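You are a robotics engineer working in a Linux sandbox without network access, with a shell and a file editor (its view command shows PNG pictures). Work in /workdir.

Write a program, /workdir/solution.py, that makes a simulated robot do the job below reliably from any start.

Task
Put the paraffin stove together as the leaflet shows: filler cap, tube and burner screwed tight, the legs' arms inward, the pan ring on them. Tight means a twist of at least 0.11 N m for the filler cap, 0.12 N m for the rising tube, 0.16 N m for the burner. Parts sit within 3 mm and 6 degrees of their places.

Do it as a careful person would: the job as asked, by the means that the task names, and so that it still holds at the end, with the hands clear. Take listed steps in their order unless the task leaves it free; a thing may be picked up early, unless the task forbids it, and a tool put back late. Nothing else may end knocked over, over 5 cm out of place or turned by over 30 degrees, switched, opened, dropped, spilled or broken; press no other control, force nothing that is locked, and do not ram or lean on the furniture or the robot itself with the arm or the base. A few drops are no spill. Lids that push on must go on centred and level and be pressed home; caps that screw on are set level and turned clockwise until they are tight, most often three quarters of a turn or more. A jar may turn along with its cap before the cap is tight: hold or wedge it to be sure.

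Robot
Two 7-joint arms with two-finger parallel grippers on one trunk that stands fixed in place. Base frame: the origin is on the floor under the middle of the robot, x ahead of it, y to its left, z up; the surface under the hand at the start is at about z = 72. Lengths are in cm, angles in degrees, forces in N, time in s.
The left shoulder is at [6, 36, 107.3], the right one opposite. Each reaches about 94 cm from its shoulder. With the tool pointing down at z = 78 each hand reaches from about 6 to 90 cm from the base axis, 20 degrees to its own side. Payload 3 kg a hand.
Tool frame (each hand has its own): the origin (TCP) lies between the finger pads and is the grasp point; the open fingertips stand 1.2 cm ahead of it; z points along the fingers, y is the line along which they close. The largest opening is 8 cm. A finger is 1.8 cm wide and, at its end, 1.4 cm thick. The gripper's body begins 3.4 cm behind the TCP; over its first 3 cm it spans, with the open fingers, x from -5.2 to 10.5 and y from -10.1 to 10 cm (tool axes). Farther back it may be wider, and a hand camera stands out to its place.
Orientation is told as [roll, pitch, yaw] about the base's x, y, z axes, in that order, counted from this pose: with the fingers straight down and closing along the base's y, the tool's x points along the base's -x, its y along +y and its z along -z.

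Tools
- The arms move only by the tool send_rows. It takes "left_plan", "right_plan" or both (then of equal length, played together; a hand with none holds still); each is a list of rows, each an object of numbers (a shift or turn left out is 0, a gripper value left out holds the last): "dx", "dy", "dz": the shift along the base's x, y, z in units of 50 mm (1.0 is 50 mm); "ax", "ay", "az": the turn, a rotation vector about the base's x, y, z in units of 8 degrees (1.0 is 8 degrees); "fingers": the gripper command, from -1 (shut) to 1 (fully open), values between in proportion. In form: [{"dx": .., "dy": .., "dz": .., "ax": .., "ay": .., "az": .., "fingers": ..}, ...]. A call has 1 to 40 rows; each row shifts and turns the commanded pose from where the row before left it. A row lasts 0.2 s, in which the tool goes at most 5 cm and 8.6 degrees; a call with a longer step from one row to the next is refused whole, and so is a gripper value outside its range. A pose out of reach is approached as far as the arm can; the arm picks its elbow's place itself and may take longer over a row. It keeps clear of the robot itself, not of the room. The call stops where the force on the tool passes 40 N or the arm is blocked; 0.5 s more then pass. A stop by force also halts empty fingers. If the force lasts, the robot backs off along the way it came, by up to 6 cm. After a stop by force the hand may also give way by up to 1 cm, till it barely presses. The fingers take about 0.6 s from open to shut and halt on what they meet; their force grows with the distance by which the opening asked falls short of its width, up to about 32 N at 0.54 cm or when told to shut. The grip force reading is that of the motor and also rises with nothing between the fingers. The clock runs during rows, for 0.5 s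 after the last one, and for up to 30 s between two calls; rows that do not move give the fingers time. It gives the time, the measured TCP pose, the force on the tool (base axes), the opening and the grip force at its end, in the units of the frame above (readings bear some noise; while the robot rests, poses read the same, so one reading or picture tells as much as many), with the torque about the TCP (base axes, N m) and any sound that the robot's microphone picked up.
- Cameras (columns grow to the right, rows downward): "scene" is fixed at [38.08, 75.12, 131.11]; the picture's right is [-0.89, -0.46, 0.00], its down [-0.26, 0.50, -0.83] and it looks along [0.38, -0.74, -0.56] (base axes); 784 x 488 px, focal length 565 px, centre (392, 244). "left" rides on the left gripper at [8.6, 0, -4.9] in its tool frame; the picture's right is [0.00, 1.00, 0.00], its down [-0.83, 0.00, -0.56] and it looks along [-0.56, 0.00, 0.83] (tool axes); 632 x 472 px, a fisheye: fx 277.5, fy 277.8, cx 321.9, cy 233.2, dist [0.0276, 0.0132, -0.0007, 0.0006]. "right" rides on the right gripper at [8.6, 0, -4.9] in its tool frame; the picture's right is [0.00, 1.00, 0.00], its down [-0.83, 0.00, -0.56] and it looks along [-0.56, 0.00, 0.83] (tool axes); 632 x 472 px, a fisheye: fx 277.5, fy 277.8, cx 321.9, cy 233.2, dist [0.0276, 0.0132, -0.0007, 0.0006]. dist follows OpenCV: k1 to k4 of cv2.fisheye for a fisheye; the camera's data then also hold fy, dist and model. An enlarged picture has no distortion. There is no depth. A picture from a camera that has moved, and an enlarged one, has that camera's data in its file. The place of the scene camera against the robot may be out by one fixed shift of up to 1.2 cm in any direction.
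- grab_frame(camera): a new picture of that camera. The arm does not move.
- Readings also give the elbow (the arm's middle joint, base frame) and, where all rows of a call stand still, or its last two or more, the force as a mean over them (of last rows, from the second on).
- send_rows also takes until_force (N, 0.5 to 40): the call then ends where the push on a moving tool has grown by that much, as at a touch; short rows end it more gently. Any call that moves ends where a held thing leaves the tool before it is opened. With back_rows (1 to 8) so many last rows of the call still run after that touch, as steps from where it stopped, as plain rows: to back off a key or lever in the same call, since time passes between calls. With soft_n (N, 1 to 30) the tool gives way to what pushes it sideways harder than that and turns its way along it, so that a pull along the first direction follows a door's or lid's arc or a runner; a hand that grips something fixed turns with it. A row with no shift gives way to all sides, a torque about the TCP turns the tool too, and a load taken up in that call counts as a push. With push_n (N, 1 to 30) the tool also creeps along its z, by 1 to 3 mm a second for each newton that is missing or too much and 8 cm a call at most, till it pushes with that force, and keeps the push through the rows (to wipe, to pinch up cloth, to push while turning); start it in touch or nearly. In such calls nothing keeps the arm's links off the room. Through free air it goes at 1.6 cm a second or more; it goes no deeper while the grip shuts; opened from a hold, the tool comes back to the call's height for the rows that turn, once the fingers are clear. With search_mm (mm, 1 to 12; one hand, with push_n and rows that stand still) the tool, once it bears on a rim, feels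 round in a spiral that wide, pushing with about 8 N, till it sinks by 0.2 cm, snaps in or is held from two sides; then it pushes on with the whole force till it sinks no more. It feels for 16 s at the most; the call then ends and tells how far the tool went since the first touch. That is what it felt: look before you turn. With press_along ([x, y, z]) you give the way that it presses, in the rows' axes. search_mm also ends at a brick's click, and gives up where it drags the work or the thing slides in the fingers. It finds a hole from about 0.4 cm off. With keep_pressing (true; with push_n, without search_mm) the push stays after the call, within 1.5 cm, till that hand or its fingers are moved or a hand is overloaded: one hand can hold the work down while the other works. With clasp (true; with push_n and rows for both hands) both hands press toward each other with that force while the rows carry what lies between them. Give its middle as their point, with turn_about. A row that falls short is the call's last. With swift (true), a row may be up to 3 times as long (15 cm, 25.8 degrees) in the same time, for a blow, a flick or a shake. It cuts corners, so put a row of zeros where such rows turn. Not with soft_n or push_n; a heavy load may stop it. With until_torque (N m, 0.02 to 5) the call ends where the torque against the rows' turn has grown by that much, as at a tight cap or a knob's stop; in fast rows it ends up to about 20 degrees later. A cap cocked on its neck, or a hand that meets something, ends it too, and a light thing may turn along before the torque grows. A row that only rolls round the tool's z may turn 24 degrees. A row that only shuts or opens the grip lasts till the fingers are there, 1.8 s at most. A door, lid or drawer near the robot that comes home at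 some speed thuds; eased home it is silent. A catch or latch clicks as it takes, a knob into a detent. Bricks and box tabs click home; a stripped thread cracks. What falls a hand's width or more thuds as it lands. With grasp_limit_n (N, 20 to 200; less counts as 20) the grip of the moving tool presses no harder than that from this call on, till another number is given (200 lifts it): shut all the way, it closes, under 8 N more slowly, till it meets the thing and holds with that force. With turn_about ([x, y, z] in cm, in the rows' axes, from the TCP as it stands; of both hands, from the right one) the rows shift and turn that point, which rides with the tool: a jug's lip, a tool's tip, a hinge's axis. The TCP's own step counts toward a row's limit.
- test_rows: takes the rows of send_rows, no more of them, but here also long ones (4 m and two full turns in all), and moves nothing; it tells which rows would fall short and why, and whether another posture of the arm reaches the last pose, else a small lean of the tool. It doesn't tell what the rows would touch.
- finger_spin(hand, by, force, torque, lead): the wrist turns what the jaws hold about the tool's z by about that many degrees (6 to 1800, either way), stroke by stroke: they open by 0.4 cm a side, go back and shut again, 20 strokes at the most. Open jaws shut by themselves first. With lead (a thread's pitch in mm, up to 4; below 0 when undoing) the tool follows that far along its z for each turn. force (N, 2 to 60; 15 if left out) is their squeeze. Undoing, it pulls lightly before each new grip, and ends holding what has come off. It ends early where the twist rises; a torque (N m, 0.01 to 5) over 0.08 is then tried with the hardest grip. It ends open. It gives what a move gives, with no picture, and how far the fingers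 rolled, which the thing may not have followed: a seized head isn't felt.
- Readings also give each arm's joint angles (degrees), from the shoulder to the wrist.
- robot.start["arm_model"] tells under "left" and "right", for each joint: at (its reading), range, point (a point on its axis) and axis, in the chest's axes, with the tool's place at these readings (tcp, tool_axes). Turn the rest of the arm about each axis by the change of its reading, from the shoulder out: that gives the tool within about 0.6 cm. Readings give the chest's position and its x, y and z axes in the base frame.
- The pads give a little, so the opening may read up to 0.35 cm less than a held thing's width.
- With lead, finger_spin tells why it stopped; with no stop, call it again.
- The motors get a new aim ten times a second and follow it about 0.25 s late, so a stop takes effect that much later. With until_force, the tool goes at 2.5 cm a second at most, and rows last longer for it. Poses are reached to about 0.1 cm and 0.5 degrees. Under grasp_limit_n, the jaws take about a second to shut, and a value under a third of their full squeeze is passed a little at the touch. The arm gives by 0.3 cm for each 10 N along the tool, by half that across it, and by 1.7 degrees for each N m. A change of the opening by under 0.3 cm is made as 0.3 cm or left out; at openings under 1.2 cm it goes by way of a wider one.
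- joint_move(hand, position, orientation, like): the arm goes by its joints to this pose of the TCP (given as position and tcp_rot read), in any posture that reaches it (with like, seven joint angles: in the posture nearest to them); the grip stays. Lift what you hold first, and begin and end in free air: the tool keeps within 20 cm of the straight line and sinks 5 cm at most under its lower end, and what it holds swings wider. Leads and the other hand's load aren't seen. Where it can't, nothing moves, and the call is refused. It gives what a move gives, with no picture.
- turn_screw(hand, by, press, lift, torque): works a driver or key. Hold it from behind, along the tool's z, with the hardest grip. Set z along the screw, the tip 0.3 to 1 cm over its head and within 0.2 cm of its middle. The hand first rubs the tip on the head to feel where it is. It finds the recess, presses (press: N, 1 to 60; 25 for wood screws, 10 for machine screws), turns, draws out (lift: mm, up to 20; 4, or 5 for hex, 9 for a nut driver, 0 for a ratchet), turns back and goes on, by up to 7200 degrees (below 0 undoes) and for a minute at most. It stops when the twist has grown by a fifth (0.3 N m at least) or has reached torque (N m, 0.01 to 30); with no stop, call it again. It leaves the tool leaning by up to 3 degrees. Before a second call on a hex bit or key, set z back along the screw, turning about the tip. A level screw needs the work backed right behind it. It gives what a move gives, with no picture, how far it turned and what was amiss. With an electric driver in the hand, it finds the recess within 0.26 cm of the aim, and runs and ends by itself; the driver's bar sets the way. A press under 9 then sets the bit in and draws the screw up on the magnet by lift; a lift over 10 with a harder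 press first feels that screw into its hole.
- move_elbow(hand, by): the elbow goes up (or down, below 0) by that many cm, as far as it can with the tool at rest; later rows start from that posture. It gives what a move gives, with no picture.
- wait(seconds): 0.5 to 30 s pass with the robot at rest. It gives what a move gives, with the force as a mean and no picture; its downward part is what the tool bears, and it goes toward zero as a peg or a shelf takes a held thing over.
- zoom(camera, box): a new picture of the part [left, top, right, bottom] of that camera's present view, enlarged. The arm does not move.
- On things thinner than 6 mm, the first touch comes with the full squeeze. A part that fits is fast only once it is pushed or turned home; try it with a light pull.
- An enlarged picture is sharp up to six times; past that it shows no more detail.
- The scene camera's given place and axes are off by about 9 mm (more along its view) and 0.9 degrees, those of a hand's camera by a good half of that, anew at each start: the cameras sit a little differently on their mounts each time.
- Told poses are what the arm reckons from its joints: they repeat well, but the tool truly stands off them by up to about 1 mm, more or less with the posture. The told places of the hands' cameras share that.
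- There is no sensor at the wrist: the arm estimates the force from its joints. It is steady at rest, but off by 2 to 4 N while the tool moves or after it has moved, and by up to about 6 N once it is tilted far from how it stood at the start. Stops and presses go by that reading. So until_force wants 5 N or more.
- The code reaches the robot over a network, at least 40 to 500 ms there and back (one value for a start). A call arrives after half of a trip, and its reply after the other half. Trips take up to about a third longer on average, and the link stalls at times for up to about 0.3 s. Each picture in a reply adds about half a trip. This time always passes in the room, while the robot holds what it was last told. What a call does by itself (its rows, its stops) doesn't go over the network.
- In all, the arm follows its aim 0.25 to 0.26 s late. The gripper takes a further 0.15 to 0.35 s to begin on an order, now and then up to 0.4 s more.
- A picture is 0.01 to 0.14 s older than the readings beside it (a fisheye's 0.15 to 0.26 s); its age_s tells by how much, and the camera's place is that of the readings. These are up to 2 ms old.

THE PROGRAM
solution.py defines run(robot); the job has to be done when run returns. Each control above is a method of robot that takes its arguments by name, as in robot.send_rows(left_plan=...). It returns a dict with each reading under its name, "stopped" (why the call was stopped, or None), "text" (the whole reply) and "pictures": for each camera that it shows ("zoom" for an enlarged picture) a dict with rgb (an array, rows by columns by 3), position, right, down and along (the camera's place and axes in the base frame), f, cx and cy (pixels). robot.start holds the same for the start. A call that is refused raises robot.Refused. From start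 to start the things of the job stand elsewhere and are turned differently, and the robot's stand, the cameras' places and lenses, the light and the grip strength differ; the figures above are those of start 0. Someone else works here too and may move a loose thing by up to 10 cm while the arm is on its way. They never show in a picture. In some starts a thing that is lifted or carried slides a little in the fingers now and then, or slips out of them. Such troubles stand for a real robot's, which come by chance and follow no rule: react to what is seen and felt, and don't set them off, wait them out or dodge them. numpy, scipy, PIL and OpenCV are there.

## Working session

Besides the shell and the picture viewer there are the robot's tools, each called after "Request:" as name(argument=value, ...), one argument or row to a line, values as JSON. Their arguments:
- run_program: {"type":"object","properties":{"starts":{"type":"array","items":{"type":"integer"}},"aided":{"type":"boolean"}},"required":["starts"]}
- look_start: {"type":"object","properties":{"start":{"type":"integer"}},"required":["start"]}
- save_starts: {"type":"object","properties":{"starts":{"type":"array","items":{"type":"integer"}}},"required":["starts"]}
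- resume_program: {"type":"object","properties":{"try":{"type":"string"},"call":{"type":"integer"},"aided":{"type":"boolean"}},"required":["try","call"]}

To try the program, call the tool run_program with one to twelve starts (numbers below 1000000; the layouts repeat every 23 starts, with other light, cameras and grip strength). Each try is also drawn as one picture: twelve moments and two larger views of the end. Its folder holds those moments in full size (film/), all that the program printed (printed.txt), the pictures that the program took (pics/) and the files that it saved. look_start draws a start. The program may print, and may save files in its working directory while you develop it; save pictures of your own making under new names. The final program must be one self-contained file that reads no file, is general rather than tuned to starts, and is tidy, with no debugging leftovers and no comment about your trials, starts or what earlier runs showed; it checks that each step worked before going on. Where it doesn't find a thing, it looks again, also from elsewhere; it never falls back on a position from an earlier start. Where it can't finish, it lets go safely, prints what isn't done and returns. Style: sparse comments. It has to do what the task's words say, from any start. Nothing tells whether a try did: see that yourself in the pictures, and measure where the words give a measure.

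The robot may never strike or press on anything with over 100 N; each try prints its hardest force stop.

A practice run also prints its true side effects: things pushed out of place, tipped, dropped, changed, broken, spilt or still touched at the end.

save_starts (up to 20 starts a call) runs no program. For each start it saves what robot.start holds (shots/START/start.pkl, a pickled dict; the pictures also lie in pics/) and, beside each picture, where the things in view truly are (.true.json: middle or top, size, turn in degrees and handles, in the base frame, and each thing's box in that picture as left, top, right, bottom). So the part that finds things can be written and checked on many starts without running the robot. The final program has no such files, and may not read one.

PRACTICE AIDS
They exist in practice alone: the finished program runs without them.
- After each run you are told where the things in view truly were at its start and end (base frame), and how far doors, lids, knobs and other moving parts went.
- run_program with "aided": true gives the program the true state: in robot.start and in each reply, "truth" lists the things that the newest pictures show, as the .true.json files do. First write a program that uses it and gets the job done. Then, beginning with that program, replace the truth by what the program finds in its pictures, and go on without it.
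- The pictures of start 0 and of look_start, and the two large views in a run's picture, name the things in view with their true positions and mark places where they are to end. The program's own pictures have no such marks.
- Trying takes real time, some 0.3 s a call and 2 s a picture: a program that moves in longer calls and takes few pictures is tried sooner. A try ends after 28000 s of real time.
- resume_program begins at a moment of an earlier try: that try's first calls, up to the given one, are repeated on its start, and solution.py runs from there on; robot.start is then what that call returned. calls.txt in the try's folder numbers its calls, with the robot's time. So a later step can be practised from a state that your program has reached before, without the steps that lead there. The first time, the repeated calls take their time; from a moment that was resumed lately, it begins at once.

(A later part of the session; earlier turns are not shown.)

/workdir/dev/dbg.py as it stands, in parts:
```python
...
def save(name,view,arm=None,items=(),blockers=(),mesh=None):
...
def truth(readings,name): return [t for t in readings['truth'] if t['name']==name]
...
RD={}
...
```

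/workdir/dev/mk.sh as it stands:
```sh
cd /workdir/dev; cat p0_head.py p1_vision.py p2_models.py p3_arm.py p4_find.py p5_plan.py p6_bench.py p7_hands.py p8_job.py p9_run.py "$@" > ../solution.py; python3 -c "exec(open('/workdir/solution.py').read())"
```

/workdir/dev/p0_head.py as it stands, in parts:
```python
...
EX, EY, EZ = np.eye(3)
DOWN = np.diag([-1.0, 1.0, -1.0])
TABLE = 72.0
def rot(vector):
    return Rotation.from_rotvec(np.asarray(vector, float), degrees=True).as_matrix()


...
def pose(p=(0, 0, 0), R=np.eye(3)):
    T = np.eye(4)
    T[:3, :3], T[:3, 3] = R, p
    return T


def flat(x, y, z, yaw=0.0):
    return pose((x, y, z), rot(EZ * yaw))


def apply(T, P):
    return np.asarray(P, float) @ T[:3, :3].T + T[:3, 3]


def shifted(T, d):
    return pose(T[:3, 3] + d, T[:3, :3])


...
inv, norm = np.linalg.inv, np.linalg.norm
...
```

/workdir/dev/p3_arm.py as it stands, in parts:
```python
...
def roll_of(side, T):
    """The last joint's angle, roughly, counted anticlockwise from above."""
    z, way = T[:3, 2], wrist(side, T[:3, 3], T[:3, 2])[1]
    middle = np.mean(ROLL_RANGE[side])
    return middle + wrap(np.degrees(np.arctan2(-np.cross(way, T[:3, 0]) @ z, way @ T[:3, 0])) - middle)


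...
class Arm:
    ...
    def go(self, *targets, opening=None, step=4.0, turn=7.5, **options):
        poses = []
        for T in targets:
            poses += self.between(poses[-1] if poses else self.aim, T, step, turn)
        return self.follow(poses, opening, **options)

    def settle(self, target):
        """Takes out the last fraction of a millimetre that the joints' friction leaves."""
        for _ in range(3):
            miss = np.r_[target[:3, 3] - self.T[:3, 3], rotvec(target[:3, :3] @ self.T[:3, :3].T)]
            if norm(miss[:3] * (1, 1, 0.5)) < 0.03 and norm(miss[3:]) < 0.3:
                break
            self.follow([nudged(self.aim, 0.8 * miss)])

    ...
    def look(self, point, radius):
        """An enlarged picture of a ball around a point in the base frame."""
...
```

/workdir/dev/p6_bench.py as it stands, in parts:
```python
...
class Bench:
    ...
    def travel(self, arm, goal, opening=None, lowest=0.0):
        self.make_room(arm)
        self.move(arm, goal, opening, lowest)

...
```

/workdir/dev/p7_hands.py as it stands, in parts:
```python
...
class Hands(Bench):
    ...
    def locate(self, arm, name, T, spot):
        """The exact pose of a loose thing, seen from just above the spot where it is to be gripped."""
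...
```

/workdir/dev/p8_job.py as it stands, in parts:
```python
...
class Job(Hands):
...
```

Request:
resume_program(
  try="024_start8",
  call=664,
  aided=true,
)

```text
start 8: the program ran to its end; ended at 1074 s after 114 calls; force stops 0; side effects: none; picture: runs/043_start8/film.png
truly, at the start (base frame, cm): stove tank middle [76.7, 5.7, 76.0], turned -112.0 degrees; stove leg middle [73.5, -8.1, 80.8], turned -89.0 degrees; stove leg middle [79.0, -7.9, 80.8], turned -89.0 degrees; stove leg middle [84.5, -7.8, 80.8], turned -89.0 degrees; pan ring middle [65.9, -24.6, 72.4], turned 57.0 degrees; spirit cup middle [61.6, -3.1, 72.6], turned -62.0 degrees; inner burner cap middle [78.5, 24.3, 72.6], turned -53.0 degrees; outer burner cap middle [62.0, 39.1, 72.9], turned -30.0 degrees; filler cap middle [78.8, 18.6, 72.7], turned 19.0 degrees; rising tube middle [81.8, 44.1, 73.1], turned -54.0 degrees; burner middle [61.6, 16.1, 74.0], turned -98.0 degrees; leg holder middle [79.3, -9.4, 73.8], turned -89.0 degrees
truly, at the end (base frame, cm): stove tank middle [68.6, 6.9, 76.0], turned 170.0 degrees; stove leg middle [68.5, 2.3, 82.0], turned -100.0 degrees; stove leg middle [78.7, -7.9, 80.8], turned -89.0 degrees; stove leg middle [84.3, -7.8, 80.8], turned -89.0 degrees; pan ring middle [65.9, -24.6, 72.4], turned 57.0 degrees; spirit cup middle [69.4, 7.6, 83.0], turned -80.0 degrees; outer burner cap middle [69.4, 7.6, 86.8], turned -60.0 degrees; filler cap middle [70.2, 11.9, 79.9], turned -3.0 degrees; rising tube middle [69.4, 7.6, 81.4], turned -19.0 degrees; burner middle [69.4, 7.6, 84.7], turned -137.0 degrees; leg holder middle [79.2, -9.4, 73.8], turned -89.0 degrees; leaflet middle [105.8, 2.9, 85.3],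 turned -106.0 degrees

from 2.0: 50>59/0 46>39/1 44>39/0 42>39/0 41>39/0 40>42/0 39>42/0 38>45/0 37>39/5 36>39/0 35>42/0~39/0 34>42/0 32>42/0 30>36/23~39/23 1.8s
from None: 50>56/0 46>56/0 44>56/0 42>56/0 41>56/0 40>56/0 39>56/0 38>56/0 37>56/0 36>56/0 35>90/0~42/0 34>42/0 32>42/0 30>42/0 0.8s
from 1.25: 50>42/0 46>45/0 44>48/0 42>39/2 41>39/0 40>39/1 39>42/0 38>42/0 37>45/0 36>39/5 35>39/0 34>39/0~36/44 32>36/44 30>36/44~39/23 1.0s
```

```bash
cd /workdir/dev && cat > e13.py <<'EOF'
def legz(T):
    c=apply(T,(-1.45,0,8)); return min(truth(RD['r'],'stove leg'),key=lambda t:norm(t['centre']-c))
rng=np.random.default_rng(1)
def cycle(b,arm,name,grip,limit,noise,lift=1.0):
    T=b.loose[name]; pick=T@grip
    arm.go(shifted(pick,-5*pick[:3,2]),opening=5.5,step=2)
    T,s=b.locate(arm,name,T,pick[:3,3]); b.loose[name]=T; pick=T@grip@pose(rng.uniform(-1,1,3)*noise*.15,rot(rng.uniform(-1,1,3)*noise*2))
    arm.go(pick,step=1.0); arm.settle(pick)
    arm.grip(0,grasp_limit_n=limit); w=arm.opening
    arm.go(shifted(arm.aim,T[:3,2]*lift),step=.7); w2=arm.opening
    RD['k']=RD.get('k',0)+1
    if RD['k']<3: Image.fromarray(arm.look(arm.T[:3,3],4).rgb).save(f"p{RD['k']}.png")
    arm.grip(4.8); arm.look(arm.T[:3,3],3); up=legz(T)['centre'][2]-80.8
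    print(f" {w*100:.0f}/{w2*100:.0f}"+(f"STUCK" if up>.25 else ''),end='')
    arm.go(shifted(arm.aim,-5*arm.aim[:3,2]),step=2)
    return up<=.25
def run(robot):
    b=Job(robot); name='second leg'; arm=b.arms['right']; T=b.loose[name]
    grips=[flat(-1.45,0,15.25,a)@pose(R=DOWN) for a in (90,270)]
    grip=min(grips,key=lambda g:abs(roll_of('right',T@g))); pick=T@grip
    b.travel(arm,shifted(pick,-5*pick[:3,2]),5.5,TABLE+22)
    for n,limit,noise,tilt in ((4,200,0,0),(16,200,1,0),(6,20,1,0),(6,200,1,26)):
        print('\n',limit,noise,tilt,end=':')
        for i in range(n):
            if not cycle(b,arm,name,grip@pose(R=rot(EY*tilt)),limit,noise): return
EOF
sh mk.sh dbg.py e11.py e13.py
```

```text
(no output)
```

Request:
resume_program(
  try="024_start8",
  call=651,
  aided=true,
)

```text
start 8: the program crashed; ended at 1229 s after 321 calls; force stops 0; side effects: none; picture: runs/044_start8/film.png
truly, at the start (base frame, cm): stove tank middle [76.7, 5.7, 76.0], turned -112.0 degrees; stove leg middle [73.5, -8.1, 80.8], turned -89.0 degrees; stove leg middle [79.0, -7.9, 80.8], turned -89.0 degrees; stove leg middle [84.5, -7.8, 80.8], turned -89.0 degrees; pan ring middle [65.9, -24.6, 72.4], turned 57.0 degrees; spirit cup middle [61.6, -3.1, 72.6], turned -62.0 degrees; inner burner cap middle [78.5, 24.3, 72.6], turned -53.0 degrees; outer burner cap middle [62.0, 39.1, 72.9], turned -30.0 degrees; filler cap middle [78.8, 18.6, 72.7], turned 19.0 degrees; rising tube middle [81.8, 44.1, 73.1], turned -54.0 degrees; burner middle [61.6, 16.1, 74.0], turned -98.0 degrees; leg holder middle [79.3, -9.4, 73.8], turned -89.0 degrees
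truly, at the end (base frame, cm): stove tank middle [68.6, 6.9, 76.0], turned 170.0 degrees; stove leg middle [68.5, 2.3, 82.0], turned -100.0 degrees; stove leg middle [78.6, -7.6, 80.7], turned -89.0 degrees; stove leg middle [84.1, -7.5, 80.7], turned -89.0 degrees; pan ring middle [65.9, -24.6, 72.4], turned 57.0 degrees; spirit cup middle [69.4, 7.6, 83.0], turned -80.0 degrees; outer burner cap middle [69.4, 7.6, 86.8], turned -60.0 degrees; filler cap middle [70.2, 11.9, 79.9], turned -3.0 degrees; rising tube middle [69.4, 7.6, 81.4], turned -19.0 degrees; burner middle [69.4, 7.6, 84.7], turned -137.0 degrees; leg holder middle [79.1, -9.4, 73.8], turned -89.0 degrees; leaflet middle [105.8, 2.9, 85.3], turned -106.0 degrees

 200 0 0: 381/384 384/384 384/384 384/384
 200 1 0: 384/384 386/386 381/381 386/386 386/386 389/389 386/386 389/389 381/381 381/381 384/384 381/381 0/0 381/384 384/384 381/381
 20 1 0: 386/386 386/386 386/386 389/389 386/386 0/0
 200 1 26:Traceback (most recent call last):
  File "<frozen runpy>", line 203, in _run_module_as_main
  File "<frozen runpy>", line 88, in _run_code
  File "solution.py", line 1889, in run
    if not cycle(b,arm,name,grip@pose(R=rot(EY*tilt)),limit,noise): return
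           ~~~~~^^^^^^^^^^^^^^^^^^^^^^^^^^^^^^^^^^^^^^^^^^^^^^^^^^
  File "solution.py", line 1872, in cycle
    arm.go(pick,step=1.0); arm.settle(pick)
                           ~~~~~~~~~~^^^^^^
  File "solution.py", line 508, in settle
    self.follow([nudged(self.aim, 0.8 * miss)])
    ~~~~~~~~~~~^^^^^^^^^^^^^^^^^^^^^^^^^^^^^^^^
  File "solution.py", line 1822, in follow
    s=_follow(self,poses,opening,**o)
  File "solution.py", line 468, in follow
    stopped = self.call("send_rows", **{f"{self.side}_plan": self.rows(part, opening)}, **options)["stopped"]
              ~~~~~~~~~^^^^^^^^^^^^^^^^^^^^^^^^^^^^^^^^^^^^^^^^^^^^^^^^^^^^^^^^^^^^^^^^^^^^^^^^^^^
  File "solution.py", line 450, in call
    reply = getattr(self.robot, name)(**arguments)
           ~~~~~~~~~~~~^^
Refused: row 1 steps farther than a row can; nothing moved
```

```bash
cd /workdir/dev && wc -l p*.py && cat p0_head.py p1_vision.py p2_models.py
```

```text
   83 p0_head.py
  248 p1_vision.py
   67 p2_models.py
  165 p3_arm.py
  147 p4_find.py
  132 p5_plan.py
  279 p6_bench.py
  334 p7_hands.py
  228 p8_job.py
   25 p9_run.py
 1708 total
"""Assembles the paraffin stove in the order of its leaflet. Lengths in cm, angles in degrees."""
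import collections
import copy
import functools
import itertools

import cv2
import numpy as np
from scipy import ndimage
from scipy.spatial import cKDTree
from scipy.spatial.transform import Rotation

EX, EY, EZ = np.eye(3)
DOWN = np.diag([-1.0, 1.0, -1.0])
TABLE = 72.0


def rot(vector):
    return Rotation.from_rotvec(np.asarray(vector, float), degrees=True).as_matrix()


def rotvec(R):
    return Rotation.from_matrix(R[..., :3, :3]).as_rotvec(degrees=True)


def pose(p=(0, 0, 0), R=np.eye(3)):
    T = np.eye(4)
    T[:3, :3], T[:3, 3] = R, p
    return T


def flat(x, y, z, yaw=0.0):
    return pose((x, y, z), rot(EZ * yaw))


def apply(T, P):
    return np.asarray(P, float) @ T[:3, :3].T + T[:3, 3]


def shifted(T, d):
    return pose(T[:3, 3] + d, T[:3, :3])


def nudged(T, twist):
    return pose(T[:3, 3] + twist[:3], rot(twist[3:]) @ T[:3, :3])


inv, norm = np.linalg.inv, np.linalg.norm


def unit(v):
    return v / np.maximum(norm(v, axis=-1, keepdims=True), 1e-12)


def heading(v):
    return np.degrees(np.arctan2(v[1], v[0]))


def angle(a, b):
    return np.degrees(np.arccos(np.clip(unit(a) @ unit(b), -1, 1)))


def turned(T, pivot, vector):
    return pose(pivot, rot(vector)) @ shifted(T, -pivot)


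def swung(T, pivot, point, seen):
    """T turned about a pivot, so that one of its points moves toward where it was seen."""
    return turned(T, pivot, unit(np.cross(point - pivot, seen - pivot)) * angle(point - pivot, seen - pivot))


def first(items):
    return items[0]


def second(items):
    return items[1]


def wrap(a, period=360.0):
    return (a + period / 2) % period - period / 2


# ---------------------------------------------------------------- pictures and edge fitting

class View:
    """A picture with its camera's pose T (columns: right, down, along)."""

    def __init__(self, picture, T):
        self.picture, self.T = picture, T
        self.eye = T[:3, 3]
        self.rgb = picture["rgb"]
        self.f = np.array([picture["f"], picture.get("fy", picture["f"])])
        self.centre = np.array([picture["cx"], picture["cy"]]) - 0.5
        self.dist = picture["dist"] if picture.get("model") == "fisheye" else None
        self.smooth = cv2.GaussianBlur(self.rgb.astype(np.float32), (0, 0), 0.7)

    def project(self, P):
        q = (P - self.eye) @ self.T[:3, :3]
        if self.dist is None:
            return self.centre + self.f * q[..., :2] / np.maximum(q[..., 2:], 0.1)
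        r = np.maximum(norm(q[..., :2], axis=-1, keepdims=True), 1e-9)
        t = np.arctan2(r, q[..., 2:])
        k1, k2, k3, k4 = self.dist
        t2 = t * t
        return self.centre + self.f * q[..., :2] / r * t * (1 + t2 * (k1 + t2 * (k2 + t2 * (k3 + t2 * k4))))

    def inside(self, uv, margin=3):
        h, w = self.rgb.shape[:2]
        ok = (uv[..., 0] > margin) & (uv[..., 0] < w - 1 - margin) & (uv[..., 1] > margin) & (uv[..., 1] < h - 1 - margin)
        if self.dist is not None:
            ok &= norm(uv - self.centre, axis=-1) < 305
        return ok

    def sample(self, uv):
        uv = uv.astype(np.float32)
        return cv2.remap(self.smooth, uv[..., 0], uv[..., 1], cv2.INTER_LINEAR, borderMode=cv2.BORDER_REPLICATE)

    def scale(self, P):
        """Pixels per cm at P."""
        return self.f[0] / norm(P - self.eye)

    def silhouette(self, faces):
        mask = np.zeros(self.rgb.shape[:2], np.uint8)
        ahead = ((faces - self.eye) @ self.T[:3, 2]).min(1) > 0.5
        for corners in np.rint(self.project(faces[ahead]) * 8).astype(np.int32):
            cv2.fillConvexPoly(mask, corners, 1, shift=3)
        return mask


class Mesh:
    """Solids as (vertices, faces); its creases and outline are the edges that a picture shows."""

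    def __init__(self, *solids, wires=(), short_edges=1.0):
        vertices, triangles, edges = [], [], []
        for V, faces in solids:
            base, sides = len(vertices), {}
            vertices += list(V)
            for face in faces:
                Q = V[list(face)]
                n = unit(np.cross(Q, np.roll(Q, -1, 0)).sum(0))
                triangles += [(base + face[0], base + a, base + b) for a, b in zip(face[1:], face[2:])]
                for a, b in zip(face, face[1:] + face[:1]):
                    sides.setdefault((min(a, b), max(a, b)), []).append(n)
            edges += [(base + a, base + b, n[0], n[-1]) for (a, b), n in sides.items()]
        for a, b in wires:
            edges.append((len(vertices), len(vertices) + 1, np.zeros(3), np.zeros(3)))
            vertices += [a, b]
        self.V = np.array(vertices, float)
        self.triangles = np.array(triangles, int).reshape(-1, 3)
        self.a, self.b, self.n0, self.n1 = (np.array(column) for column in zip(*edges))
        self.wire = ~self.n0.any(1)
        self.crease = (self.n0 * self.n1).sum(1) < np.cos(np.radians(33))
        self.focus = np.zeros(3), np.inf
        self.weight = np.where(norm(self.V[self.a] - self.V[self.b], axis=1) < 0.55, short_edges, 1.0)

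    def near(self, point, radius):
        """The same mesh, with only the edges within a ball counting."""
        part = copy.copy(self)
        part.focus = point, radius
        return part

    def faces_at(self, T):
        return apply(T, self.V)[self.triangles]

    def cloud(self):
        """Points all over the surface, about 0.4 cm apart."""
        points = []
        for a, b, c in self.V[self.triangles]:
            n = int(max(norm(b - a), norm(c - a), norm(c - b)) / 0.3) + 1
            i, j = np.triu_indices(n + 1)
            points.append(a + np.outer(i / n, b - a) + np.outer(1 - j / n, c - a))
        points = np.concatenate(points)
        return points[np.unique(np.rint(points / 0.4), axis=0, return_index=True)[1]]

    def edge_points(self, T, view, blockers=(), gap=7.0):
        """Evenly spaced visible edge points, as vertex pairs and the fractions between them."""
        eye = apply(inv(T), view.eye)
        sight = eye - self.V[self.a]
        front0, front1 = (self.n0 * sight).sum(1) > 0, (self.n1 * sight).sum(1) > 0
        shown = np.flatnonzero((front0 != front1) | (self.crease & front0) | self.wire)
        V = apply(T, self.V)
        uv = view.project(V)
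        length = np.minimum(norm(uv[self.a[shown]] - uv[self.b[shown]], axis=1), 900) * self.weight[shown]
        ends = np.cumsum(length)
        at = np.arange(gap / 2, ends[-1], gap)
        k = np.searchsorted(ends, at)
        s = 1 - (ends[k] - at) / length[k]
        a, b, outline = self.a[shown[k]], self.b[shown[k]], (front0 != front1)[shown[k]] | self.wire[shown[k]]
        P = V[a] + s[:, None] * (V[b] - V[a])
        ok = view.inside(view.project(P)) & ((P - view.eye) @ view.T[:3, 2] > 1)
        ok &= norm(P - apply(T, self.focus[0]), axis=1) < self.focus[1]
        ok[ok] = ~hidden(P[ok], view.eye, np.concatenate([V[self.triangles], *blockers]))
        return a[ok], b[ok], s[ok], outline[ok]


def hidden(P, eye, triangles):
    A = triangles - eye
    normal = np.cross(A[:, 1] - A[:, 0], A[:, 2] - A[:, 0])
    front = (normal * A[:, 0]).sum(1) < -1e-9
    A, normal, D = A[front], normal[front], P - eye
    hit = np.ones((len(P), len(A)), bool)
    for i in range(3):
        hit &= D @ np.cross(A[:, i], A[:, (i + 1) % 3]).T <= 1e-9
    rows, cols = np.nonzero(hit)
    t = (normal[cols] * A[cols, 0]).sum(1) / np.minimum((normal[cols] * D[rows]).sum(1), -1e-12)
    out = np.zeros(len(P), bool)
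    out[rows[(1 - t) * norm(D[rows], axis=1) > 0.04]] = True
    return out


def lathe(profile, sides=48, T=np.eye(4)):
    """Solid of revolution from (radius, height) pairs, counter-clockwise in that plane."""
    phi = (np.arange(sides) + 0.5) * 2 * np.pi / sides
    V, rings = [], []
    for r, z in profile:
        rings.append([len(V) + (i if r else 0) for i in range(sides)])
        V += [(r * np.cos(p), r * np.sin(p), z) for p in (phi if r else phi[:1])]
    if profile[0] == profile[-1]:
        rings[-1] = rings[0]
    faces = [list(dict.fromkeys([lo[i - 1], lo[i], hi[i], hi[i - 1]]))
             for lo, hi in zip(rings, rings[1:]) for i in range(sides)]
    return apply(T, V), faces


def stack(rectangles, T=np.eye(4)):
    """Solid through rectangles (half x, half y, height), closed at both ends."""
    V = [(sx * x, sy * y, z) for x, y, z in rectangles for sx, sy in ((1, 1), (-1, 1), (-1, -1), (1, -1))]
    top = len(V) - 4
    faces = [[k + (i + 3) % 4, k + i, k + 4 + i, k + 4 + (i + 3) % 4] for k in range(0, top, 4) for i in range(4)]
    return apply(T, V), faces + [[3, 2, 1, 0], [top, top + 1, top + 2, top + 3]]


def box(low, high):
    low, high = np.array(low, float), np.array(high, float)
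    x, y, z = (high - low) / 2
    return stack([(x, y, -z), (x, y, z)], pose((low + high) / 2))


def sheet(outline, half):
    """Flat part from its (x, z) outline, counter-clockwise, all of it in sight of its first corner."""
    n = len(outline)
    V = np.array([(x, y, z) for y in (-half, half) for x, z in outline])
    faces = [[i, (i - 1) % n, n + (i - 1) % n, n + i] for i in range(n)]
    return V, faces + [list(range(n)), [n] + list(range(2 * n - 1, n, -1))]


class Probe:
    """Edge strength of a picture along the normals of a mesh's edge points."""

    def __init__(self, mesh, T, view, reach, blockers=()):
        self.view, self.reach = view, reach
        gap = np.clip(0.1 * view.scale(T[:3, 3]), 3.0, 7.0)
        self.a, self.b, self.s, self.outline = mesh.edge_points(T, view, blockers, gap)
        V = apply(T, mesh.V)
        self.P = self.points(V)
        self.uv = view.project(self.P)
        along = unit(view.project(self.P + 0.02 * unit(V[self.b] - V[self.a])) - self.uv)
        self.normal = along[:, ::-1] * (1, -1)
        self.steps = np.arange(-reach, reach + 1.0)
        self.slope = np.zeros((len(self.P), len(self.steps)))
        if len(self.P):
            line = self.uv[:, None] + self.normal[:, None] * np.arange(-reach - 1, reach + 2.0)[:, None]
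            colour = sum(view.sample(line + k * along[:, None]) for k in (-2.4, -1.2, 0, 1.2, 2.4)) / 5
            self.slope = norm(colour[:, 2:] - colour[:, :-2], axis=2) / 2

    def points(self, V):
        return V[self.a] + self.s[:, None] * (V[self.b] - V[self.a])

    def offsets(self, P):
        return ((self.view.project(P) - self.uv) * self.normal).sum(-1)

    def jacobian(self, origin):
        arm = self.P - origin
        moves = [np.broadcast_to(e, arm.shape) for e in np.eye(3)] + [np.cross(e, arm) * np.pi / 180 for e in np.eye(3)]
        return np.stack([self.offsets(self.P + 0.01 * m) / 0.01 for m in moves], 1)

    def peaks(self):
        """Strength (0 to 1) and exact place of each local maximum."""
        g = self.slope
        left, right = np.roll(g, 1, 1), np.roll(g, -1, 1)
        top = (g >= left) & (g > right)
        top[:, [0, -1]] = False
        place = self.steps + np.where(top, 0.5 * (right - left) / np.maximum(2 * g - left - right, 1e-6), 0)
        return top * g * g / (g * g + 9.0), place


def fit(mesh, T, views, spread, blockers=(), search=0.0):
    """Moves a mesh onto the edges in the views. spread is the doubt in x, y, z and the three turns;
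    search (cm) first tries shifts that wide. Returns the pose and the share of edges that match."""
    spread = np.maximum(np.array(spread, float), 1e-4)
    scale = max(view.scale(T[:3, 3]) for view in views)

    def probes(reach):
        found = [Probe(mesh, T, view, reach, blockers) for view in views]
        J = np.concatenate([p.jacobian(T[:3, 3]) for p in found])
        strength, place = (np.concatenate(c) for c in zip(*(p.peaks() for p in found)))
        return J, strength, place

    if search:
        reach = int(search * scale * 1.3) + 6
        J, strength, _ = probes(reach)
        if len(J) < 12:
            return T, 0.0
        step = max(search / 14, 1.5 / scale)
        field = ndimage.gaussian_filter1d(strength, max(1.0, 0.6 * step * scale), axis=1)
        weak = np.linalg.eigh((J[:, :3] * spread[:3]).T @ (J[:, :3] * spread[:3]))[1]
        axes = [unit(spread[:3] * weak[:, i]) for i in (2, 1, 0)]
        ticks = np.arange(-search, search + 1e-6, step)
        depths = np.linspace(-search, search, 7) if spread[:3].min() > 0.1 else [0.0]
        shifts = np.array(list(itertools.product(ticks, ticks, depths))) @ np.array(axes)
        index = np.clip(np.rint(shifts @ J[:, :3].T).astype(int) + reach, 0, 2 * reach)
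        T = shifted(T, shifts[field[np.arange(len(J)), index].sum(1).argmax()])
    moved = np.zeros(6)
    for widths in ((7, 5, 4), (4, 3, 2.2), (2.2, 1.5, 1.2), (1.2, 1.0, 1.0)):
        J, strength, place = probes(int(2.5 * widths[0]) + 3)
        if len(J) < 12:
            return T, 0.0
        delta, rows = np.zeros(6), np.arange(len(J))
        for width in np.repeat(widths, 2):
            miss = place - (J @ delta)[:, None]
            pull = strength * np.exp(-0.5 * (miss / width) ** 2)
            best = pull.argmax(1)
            w = pull[rows, best] / (2.0 * width) ** 2
            delta = np.linalg.solve((J.T * w) @ J + np.diag(spread ** -2),
                                    (J.T * w) @ place[rows, best] - moved * spread ** -2)
        T, moved = nudged(T, delta), moved + delta
    return T, float((strength * np.exp(-0.5 * (miss / 1.5) ** 2)).max(1).mean())


# ---------------------------------------------------------------- shapes of the things

SOCKET_RADIUS, SOCKET_FLOOR, SOCKET_TOP, SOCKET_ANGLES = 7.04, 2.0, 5.0, (90, 210, 330)
FILLER_AT = (0.0, -4.3)


def tank_mesh():
    dome = [(4.45 + 1.74 * np.cos(t), 4.27 + 2.0 * np.sin(t)) for t in np.linspace(0, 1.3, 7)]
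    pump = [(0, 0), (0.9, 0), (0.9, 1.25), (1.04, 1.25), (1.04, 2.06), (0.2, 2.06), (0.2, 3.2), (0.9, 3.34), (0.9, 3.55), (0, 3.8)]
    socket = [(0.82, 0.52, 0), (0.855, 0.555, SOCKET_TOP), (0.72, 0.42, SOCKET_TOP), (0.57, 0.27, 4.7)]
    return Mesh(
        lathe([(0, 1.54), (6.265, 1.54), (6.265, 1.7), (6.19, 1.9)] + dome + [(0, 6.5)]),
        lathe([(0, 6), (1.2, 6), (1.2, 7.0), (0.385, 7.0), (0.385, 7.85), (0.29, 8.0), (0, 8.0)], 24),
        lathe([(0, 5.3), (1.1, 5.3), (1.1, 7.2), (0.48, 7.2), (0.48, 7.92), (0.4, 8.1), (0, 8.1)], 24, pose((*FILLER_AT, 0))),
        lathe(pump, 20, flat(0, 0, 0, 30) @ pose((5.6, 0, 4.65), rot((0, 68, 0)))),
        *[stack(socket, flat(0, 0, 0, a) @ pose((SOCKET_RADIUS, 0, 0))) for a in SOCKET_ANGLES])


def pad_edges(opening):
    lines = []
    for side in (1, -1):
        for ends in (((0.741, 0.15, 1.083), (0.741, 0.85, 1.083)), ((0.865, 0.954, 0.85), (0.865, 0.954, -0.45)),
                     ((0.78, 0.811, -0.584), (-0.72, 0.811, -0.584)), ((-0.807, 0.12, -0.584), (-0.807, 0.75, -0.584))):
            lines.append([(x, side * (opening / 2 + y), z) for x, y, z in ends])
    return Mesh(wires=lines)


def finger_faces(opening):
    """Slightly oversized fingers and palm, as what hides things from the hand's camera."""
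    solids = [box((-2.2, -10.2, -10), (2.2, 10.2, -3.3))]
    for side in (1, -1):
        for low, high in (((-0.95, -0.04, -0.66), (0.95, 1.6, 1.3)), ((-1.0, 0.75, -1.6), (1.0, 2.4, -0.5)),
                          ((-1.1, 1.2, -3.4), (1.1, 2.9, -1.5))):
            y = sorted(side * (opening / 2 + v) for v in (low[1], high[1]))
            solids.append(box((low[0], y[0], low[2]), (high[0], y[1], high[2])))
    return Mesh(*solids).faces_at(np.eye(4))


PROFILES = {
    "filler cap": (12, [(0, 1.0), (0.52, 1.0), (0.52, 0), (1.1, 0), (1.1, 1.2), (0.8, 1.4), (0, 1.4)]),
    "rising tube": (12, [(0, 1.2), (0.43, 1.2), (0.43, 0.08), (0.52, 0), (1.1, 0), (1.1, 2.2), (0.75, 2.4), (0.75, 3.2),
                         (0.9, 3.2), (0.9, 3.4), (0.385, 3.4), (0.385, 4.5), (0.29, 4.7), (0, 4.7)]),
    "spirit cup": (48, [(0.45, 0), (2.0, 0), (2.2, 0.2), (2.2, 1.2), (2.05, 1.2), (2.05, 0.5), (2.02, 0.4), (1.95, 0.33), (1.85, 0.3),
                        (0.45, 0.3), (0.45, 0)]),
    "burner": (48, [(0, 1.2), (0.43, 1.2), (0.43, 0), (1.3, 0), (1.3, 1.6), (2.1, 2.1), (2.1, 3.2), (0.8, 3.2), (0.8, 3.85),
                    (0.65, 4.0), (0, 4.0)]),
    "inner cap": (48, [(0, 1.0), (0.9, 1.0), (0.9, 0), (1.25, 0), (1.25, 1.15), (1.1, 1.3), (0, 1.3)]),
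    "outer cap": (48, [(0, 1.5), (1.4, 1.5), (1.4, 0), (1.8, 0), (1.8, 1.55), (1.4, 1.8), (0, 1.8)]),
    "pan ring": (48, [(4.8, 0), (6.2, 0), (6.2, 0.77), (4.8, 0.77), (4.8, 0)]),
}
MESHES = {name: Mesh(lathe(profile, sides)) for name, (sides, profile) in PROFILES.items()}
MESHES["tank"] = tank_mesh()
LEGS = ("first leg", "second leg", "third leg")
MESHES.update(dict.fromkeys(LEGS, Mesh(sheet([(-0.5, 14.1), (-0.5, 0), (0.5, 0), (0.5, 16), (-0.1, 16), (-0.5, 15.5),
                                              (-0.5, 15.2), (-3.4, 15.2), (-3.4, 14.7)], 0.2), short_edges=3.0)))
SLOTS = [pose((0, y, 0.8)) for y in (-5.5, 0, 5.5)]
MESHES["holder"] = Mesh(box((-3, -8, 0), (3, 8, 0.8)),
                        *[stack([(1.4, 1.1, 0), (1.4, 1.1, 2.8), (0.68, 0.38, 2.8), (0.57, 0.27, 2.5)], T) for T in SLOTS])

SMALL = ("filler cap", "rising tube", "spirit cup", "burner", "inner cap", "outer cap")
ORDER = SMALL + LEGS + ("pan ring",)
SOCKETS = [flat(0, 0, 0, a) @ pose((SOCKET_RADIUS, 0, SOCKET_FLOOR)) for a in SOCKET_ANGLES]
SEATS = {"filler cap": (*FILLER_AT, 7.2), "rising tube": (0, 0, 7.0), "spirit cup": (0, 0, 10.4), "burner": (0, 0, 10.7),
         "inner cap": (0, 0, 13.9), "outer cap": (0, 0, 13.9), "pan ring": (0, 0, 17.2)}
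TINTS = {"inner cap": "cool", "outer cap": "dark", "pan ring": "dark", **dict.fromkeys(LEGS, "cool")}
```

```bash
cd /workdir/dev && cat p3_arm.py p4_find.py
```

```text
# ---------------------------------------------------------------- one arm

SHOULDERS = {"left": np.array([6.0, 36.0, 107.3]), "right": np.array([6.0, -36.0, 107.3])}
ROLL_RANGE = {"left": (-195.0, 105.0), "right": (-105.0, 195.0)}
FULL_REACH = 71.9


def wrist(side, p, z):
    """Distance from the shoulder to the wrist, and the way from the tool's axis to the wrist."""
    to_shoulder = SHOULDERS[side] - (p - 20.7 * z)
    way = unit(to_shoulder - (to_shoulder @ z) * z)
    return norm(to_shoulder - 8.8 * way), way


def roll_of(side, T):
    """The last joint's angle, roughly, counted anticlockwise from above."""
    z, way = T[:3, 2], wrist(side, T[:3, 3], T[:3, 2])[1]
    middle = np.mean(ROLL_RANGE[side])
    return middle + wrap(np.degrees(np.arctan2(-np.cross(way, T[:3, 0]) @ z, way @ T[:3, 0])) - middle)


def with_roll(side, p, z, roll):
    x = rot(-z * roll) @ wrist(side, p, z)[1]
    return pose(p, np.column_stack([x, np.cross(z, x), z]))


class Arm:
    def __init__(self, robot, side, readings):
        self.robot, self.side, self.readings = robot, side, readings
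        self.aim = self.T
        picture = self.call("grab_frame", camera=side)["pictures"][side]
        self.mount = inv(self.T) @ pose(picture["position"], Rotation.from_matrix(
            np.column_stack([picture["right"], picture["down"], picture["along"]])).as_matrix())
        self.lens = View(picture, np.eye(4))

    def reading(self, name):
        return np.array(self.readings[f"{self.side}_{name}"], float)

    @property
    def T(self):
        return pose(self.reading("position"), Rotation.from_euler("xyz", self.reading("tcp_rot"), degrees=True).as_matrix() @ DOWN)

    @property
    def opening(self):
        return float(self.reading("opening"))

    @property
    def squeeze(self):
        return float(self.reading("grasp_force"))

    def call(self, name, **arguments):
        reply = getattr(self.robot, name)(**arguments)
        self.readings.update(reply)
        return reply

    def rows(self, poses, opening=None):
        rows, last = [], self.aim
        for T in poses:
            step = np.r_[(T[:3, 3] - last[:3, 3]) / 5, rotvec(T[:3, :3] @ last[:3, :3].T) / 8]
            rows.append(dict(zip(("dx", "dy", "dz", "ax", "ay", "az"), map(float, step))))
            last = T
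        if opening is not None:
            rows[0]["fingers"] = float(np.clip(opening / 4 - 1, -1, 1))
        return rows

    def follow(self, poses, opening=None, **options):
        """Sends the tool through the poses; returns why it stopped early, if it did."""
        for i in range(0, len(poses), 40):
            part = poses[i:i + 40]
            stopped = self.call("send_rows", **{f"{self.side}_plan": self.rows(part, opening)}, **options)["stopped"]
            off = inv(part[-1]) @ self.T
            self.aim = self.T if stopped or norm(off[:3, 3]) > 0.16 or norm(rotvec(off)) > 0.9 else part[-1]
            if stopped:
                return stopped
        return None

    def between(self, A, B, step=4.0, turn=7.5):
        """Poses from A to B on a straight line, the last joint keeping within its range."""
        rolls = roll_of(self.side, A), roll_of(self.side, B)

        def at(s):
            p = A[:3, 3] + s * (B[:3, 3] - A[:3, 3])
            return with_roll(self.side, p, unit(A[:3, 2] + s * (B[:3, 2] - A[:3, 2])), rolls[0] + s * (rolls[1] - rolls[0]))

        def straight(s):
            return nudged(A, s * np.r_[B[:3, 3] - A[:3, 3], rotvec(B[:3, :3] @ A[:3, :3].T)])

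        if abs(rolls[1] - rolls[0]) < 60:
            at = straight
        count = max(1, int(np.ceil(norm(B[:3, 3] - A[:3, 3]) / step)))
        while True:
            poses = [at(s) for s in np.linspace(0, 1, count + 1)]
            widest = max(norm(rotvec(P[:3, :3] @ Q[:3, :3].T)) for P, Q in zip(poses, poses[1:]))
            if widest <= turn:
                return poses[1:]
            count = max(count + 1, int(count * widest / turn))

    def go(self, *targets, opening=None, step=4.0, turn=7.5, **options):
        poses = []
        for T in targets:
            poses += self.between(poses[-1] if poses else self.aim, T, step, turn)
        return self.follow(poses, opening, **options)

    def settle(self, target):
        """Takes out the last fraction of a millimetre that the joints' friction leaves."""
        for _ in range(3):
            miss = np.r_[target[:3, 3] - self.T[:3, 3], rotvec(target[:3, :3] @ self.T[:3, :3].T)]
            if norm(miss[:3] * (1, 1, 0.5)) < 0.03 and norm(miss[3:]) < 0.3:
                break
            self.follow([nudged(self.aim, 0.8 * miss)])

    def can_reach(self, *targets):
        poses = [self.aim]
        for T in targets:
            poses += self.between(poses[-1], T, 25, 60)
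        return "fall short" not in self.robot.test_rows(**{f"{self.side}_plan": self.rows(poses[1:41])})["text"]

    def grip(self, opening, **options):
        self.follow([self.aim], opening, **options)

    def frame(self):
        return View(self.call("grab_frame", camera=self.side)["pictures"][self.side], self.T @ self.mount)

    def look(self, point, radius):
        """An enlarged picture of a ball around a point in the base frame."""
        camera = self.T @ self.mount
        q = apply(inv(camera), point)
        u, v = self.lens.project(q) + 0.5
        half = float(np.clip(self.lens.f[0] * np.arcsin(min(radius / norm(q), 0.8)), 53, 200))
        u, v = float(np.clip(u, half, 632 - half)), float(np.clip(v, half, 472 - half))
        reply = self.call("zoom", camera=self.side, box=[u - half, v - half, u + half, v + half])
        return View(reply["pictures"]["zoom"], camera)

    def blockers(self):
        return apply(self.T, finger_faces(self.opening))

    def calibrate(self):
        """Finds the camera's true seat on the hand from its view of the open finger pads."""
        T, half = self.T, self.opening / 2
        self.mount = pose(-pad_shift(View(self.frame().picture, self.mount), half)) @ self.mount
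        views = [self.look(apply(T, (0, side * (half + 0.5), 0.2)), 1.9) for side in (1, -1)]
        pads, doubt = pad_edges(self.opening), (1, 1, 1, 1.5, 1.5, 1.5)
        found, score = fit(pads, fit(pads, T, views, doubt, search=0.3)[0], views, doubt)
        if score > 0.7:
            self.mount = inv(found) @ T @ self.mount
        return score


def pad_shift(view, half):
    """Where the dark pads seem to be in the tool's frame, to a millimetre or so."""
    along, across = (-0.4, 0, 0.4, 0.8), (-0.6, 0, 0.6)
    dark = [(0.865, y, z) for y in (0.45, 0.83) for z in along] + [(x, y, -0.584) for x in across for y in (0.2, 0.68)]
    light = ([(0.865, 1.1, z) for z in along] + [(x, 0.96, -0.6) for x in across]
             + [(0.85, y, 1.28) for y in (0.3, 0.7)] + [(-1.1, y, -0.584) for y in (0.2, 0.6)])
    P = np.array([(x, side * (half + y), z) for x, y, z in dark + light for side in (1, -1)])
    sign = np.repeat([-1 / len(dark)] * len(dark) + [1 / len(light)] * len(light), 2)
    level = 0.45 * np.median(view.smooth[100:400, 100:530])
    best = np.zeros(3)
    for ticks in (np.arange(-2.1, 2.11, 0.14), np.arange(-0.2, 0.21, 0.04)):
        shifts = best + np.array(list(itertools.product(ticks, repeat=3)))
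        grey = view.sample(view.project(shifts[:, None] + P)).mean(-1)
        best = shifts[(np.tanh(2.5 * (grey / level - 1)) @ sign).argmax()]
    return best


# ---------------------------------------------------------------- finding things on the table

CELL = 0.25
GRID = np.stack(np.meshgrid(np.arange(44, 108, CELL), np.arange(-60, 66, CELL), TABLE, indexing="ij"), -1)[:, :, 0]
LYING, UPSIDE_DOWN = rot((0, 90, 0)), rot((180, 0, 0))


def middle(name):
    V = MESHES[name].V
    return np.array([0, 0, V[:, 2].max() / 2])


def resting(name, R, x=0.0, y=0.0):
    """Pose of a thing that rests on the table, turned by R, with its middle over (x, y)."""
    centre = R @ middle(name)
    return pose((x - centre[0], y - centre[1], TABLE - (MESHES[name].V @ R[2]).min()), R)


def postures(name, fallen):
    """The ways in which a thing may rest, each as the list of its headings."""
    def headings(R, span, step):
        return [rot(EZ * a) @ R for a in range(0, span, step)]

    if name == "tank":
        return [headings(np.eye(3), 360, 4)]
    if name == "holder":
        return [headings(np.eye(3), 180, 6)]
    if name in LEGS:
        return [headings(rot((side, 0, 0)), 360, 4) for side in (90, -90) if fallen]
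    ways = [[np.eye(3)]]
    if name in SMALL and (fallen or name == "rising tube"):
        ways.append(headings(LYING, 360, 15))
    if fallen and name not in ("rising tube", "burner", "pan ring"):
        ways.append([UPSIDE_DOWN])
    return ways


def grown(mask, radius):
    return cv2.dilate(mask, cv2.getStructuringElement(cv2.MORPH_ELLIPSE, (2 * int(radius) + 1,) * 2))


@functools.cache
def stencils(name, fallen):
    """For each resting pose, the outline from above as a filter: positive on the thing, negative around it."""
    half = int((norm(MESHES[name].V - middle(name), axis=1).max() + 1) / CELL)
    out = []
    for turns in postures(name, fallen):
        out.append([])
        for R in turns:
            mask = np.zeros((2 * half + 1,) * 2, np.uint8)
            for corners in np.rint((MESHES[name].faces_at(resting(name, R))[..., 1::-1] / CELL + half) * 8):
                cv2.fillConvexPoly(mask, corners.astype(np.int32), 1, shift=3)
            rim = grown(mask, 0.8 / CELL) - mask
            out[-1].append((R, np.float32(mask / mask.sum() - rim / rim.sum())))
    return out


class Overview:
    """A wide picture, sorted by how its colours differ from the table's."""

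    def __init__(self, view, fingers):
        self.view, self.fingers, self.known = view, fingers, {}
        self.clear = 1 - grown(view.silhouette(fingers), 6)
        logs = np.log(view.smooth + 4)
        top = self.chart(self.clear, 0) * (abs(GRID[..., 0] - 74) < 14) * (abs(GRID[..., 1]) < 48) > 0.5
        warmth, light = (c - np.median(self.chart(c, 0)[top]) for c in (logs[..., 0] - logs[..., 2], logs[..., 1]))
        warm = np.clip((warmth - 0.09) / 0.14, 0, 1)
        self.tints = {"warm": warm, "cool": np.clip((-warmth - 0.05) / 0.09, 0, 1),
                      "dark": np.clip((-light - 0.45) / 0.35, 0, 1) * (1 - warm)}

    def chart(self, image, height):
        """The image redrawn on a level plane at that height over the table."""
        uv = np.float32(self.view.project(GRID + EZ * height))
        return cv2.remap(np.float32(image), uv[..., 0], uv[..., 1], cv2.INTER_LINEAR)

    def cover(self, poses):
        """Marks the things at these poses, and no others, as accounted for."""
        self.known = {name: self.known.get(name) for name in poses}
        for name, T in poses.items():
            if not self.known[name]:
                faces = MESHES[name].faces_at(T)
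                self.known[name] = faces, grown(self.view.silhouette(faces), 2)

    def blockers(self, name):
        return [self.fingers] + [faces for other, (faces, _) in self.known.items() if other != name]

    def open_for(self, name):
        masks = [mask for other, (_, mask) in self.known.items() if other != name]
        return self.clear & (1 - np.maximum.reduce(masks)) if masks else self.clear

    def share_seen(self, name, T):
        uv = self.view.project(apply(T, MESHES[name].cloud))
        u, v = np.int32(uv[self.view.inside(uv)]).T
        return self.open_for(name)[v, u].sum() / len(uv)

    def contrast(self, name, T):
        """How much more of the thing's own colour lies within its outline than around it."""
        mask, seen = self.view.silhouette(MESHES[name].faces_at(T)), self.open_for(name)
        rim = grown(mask, 0.6 * self.view.scale(T[:3, 3])) - mask
        within, around = (self.tints[TINTS.get(name, "warm")][(m & seen) > 0] for m in (mask, rim))
        return within.mean() - around.mean() if len(within) and len(around) else 0.0

    def refit(self, name, T, search=0.8):
        T, score = fit(MESHES[name], T, [self.view], (0.6, 0.6, 0.02, 0, 0, 6), self.blockers(name), search)
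        return score * self.contrast(name, T), name, T

    def guesses(self, name, fallen, region):
        """Rated poses within a region of the grid in which the thing could be what the picture shows."""
        tint = self.tints[TINTS.get(name, "warm")] * self.open_for(name)
        for posture in stencils(name, fallen):
            height = apply(resting(name, posture[0][0]), middle(name))[2] - TABLE
            chart = self.chart(tint, 0.8 if name == "holder" else height)
            match = np.array([cv2.filter2D(chart, -1, stencil) for _, stencil in posture])
            best = match.max(0) * region
            peaks = np.argwhere((best == ndimage.maximum_filter(best, 13)) & (best > max(0.35, best.max() - 0.35)))
            for i, j in sorted(peaks, key=lambda at: -best[tuple(at)])[:4]:
                T = resting(name, posture[match[:, i, j].argmax()][0], *GRID[i, j, :2])
                if self.share_seen(name, T) < (0.9 if name == "tank" else 0.7):
                    continue
                guess = self.refit(name, T, 1.5 if name == "tank" else 0.8)
                yield guess
                if len(posture) > 1:
                    turns = [resting(name, R, *apply(guess[2], middle(name))[:2]) for R, _ in posture]
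                    score = np.array([self.contrast(name, T) for T in turns])
                    tops = np.flatnonzero((score >= np.roll(score, 1)) & (score >= np.roll(score, -1)))
                    for k in sorted(tops, key=lambda k: -score[k])[:3]:
                        yield self.refit(name, turns[k])

    def bare_table(self):
        return self.chart(self.clear * (np.maximum.reduce(list(self.tints.values())) < 0.3), 0) > 0.5

    def leaflet_foot(self):
        """The frame of the line where the table's colour gives way to paper, with x pointing behind it."""
        paper, table = self.chart(self.clear * self.tints["cool"], 0), self.bare_table()
        best = 0.0, None
        for x, yaw in itertools.product(np.arange(84, 105, 0.5), range(-12, 13, 2)):
            T = flat(x, 5, TABLE, yaw)
            before, behind = (cells(apply(T, np.outer(np.arange(-18, 19), EY) + EX * d)) for d in (-0.7, 0.7))
            best = max(best, ((table[before] * paper[behind]).mean(), T), key=lambda b: b[0])
        return best


def cells(P):
    index = np.rint((P[..., :2] - GRID[0, 0, :2]) / CELL).astype(int)
    return tuple(np.moveaxis(np.clip(index, 0, np.array(GRID.shape[:2]) - 1), -1, 0))
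```

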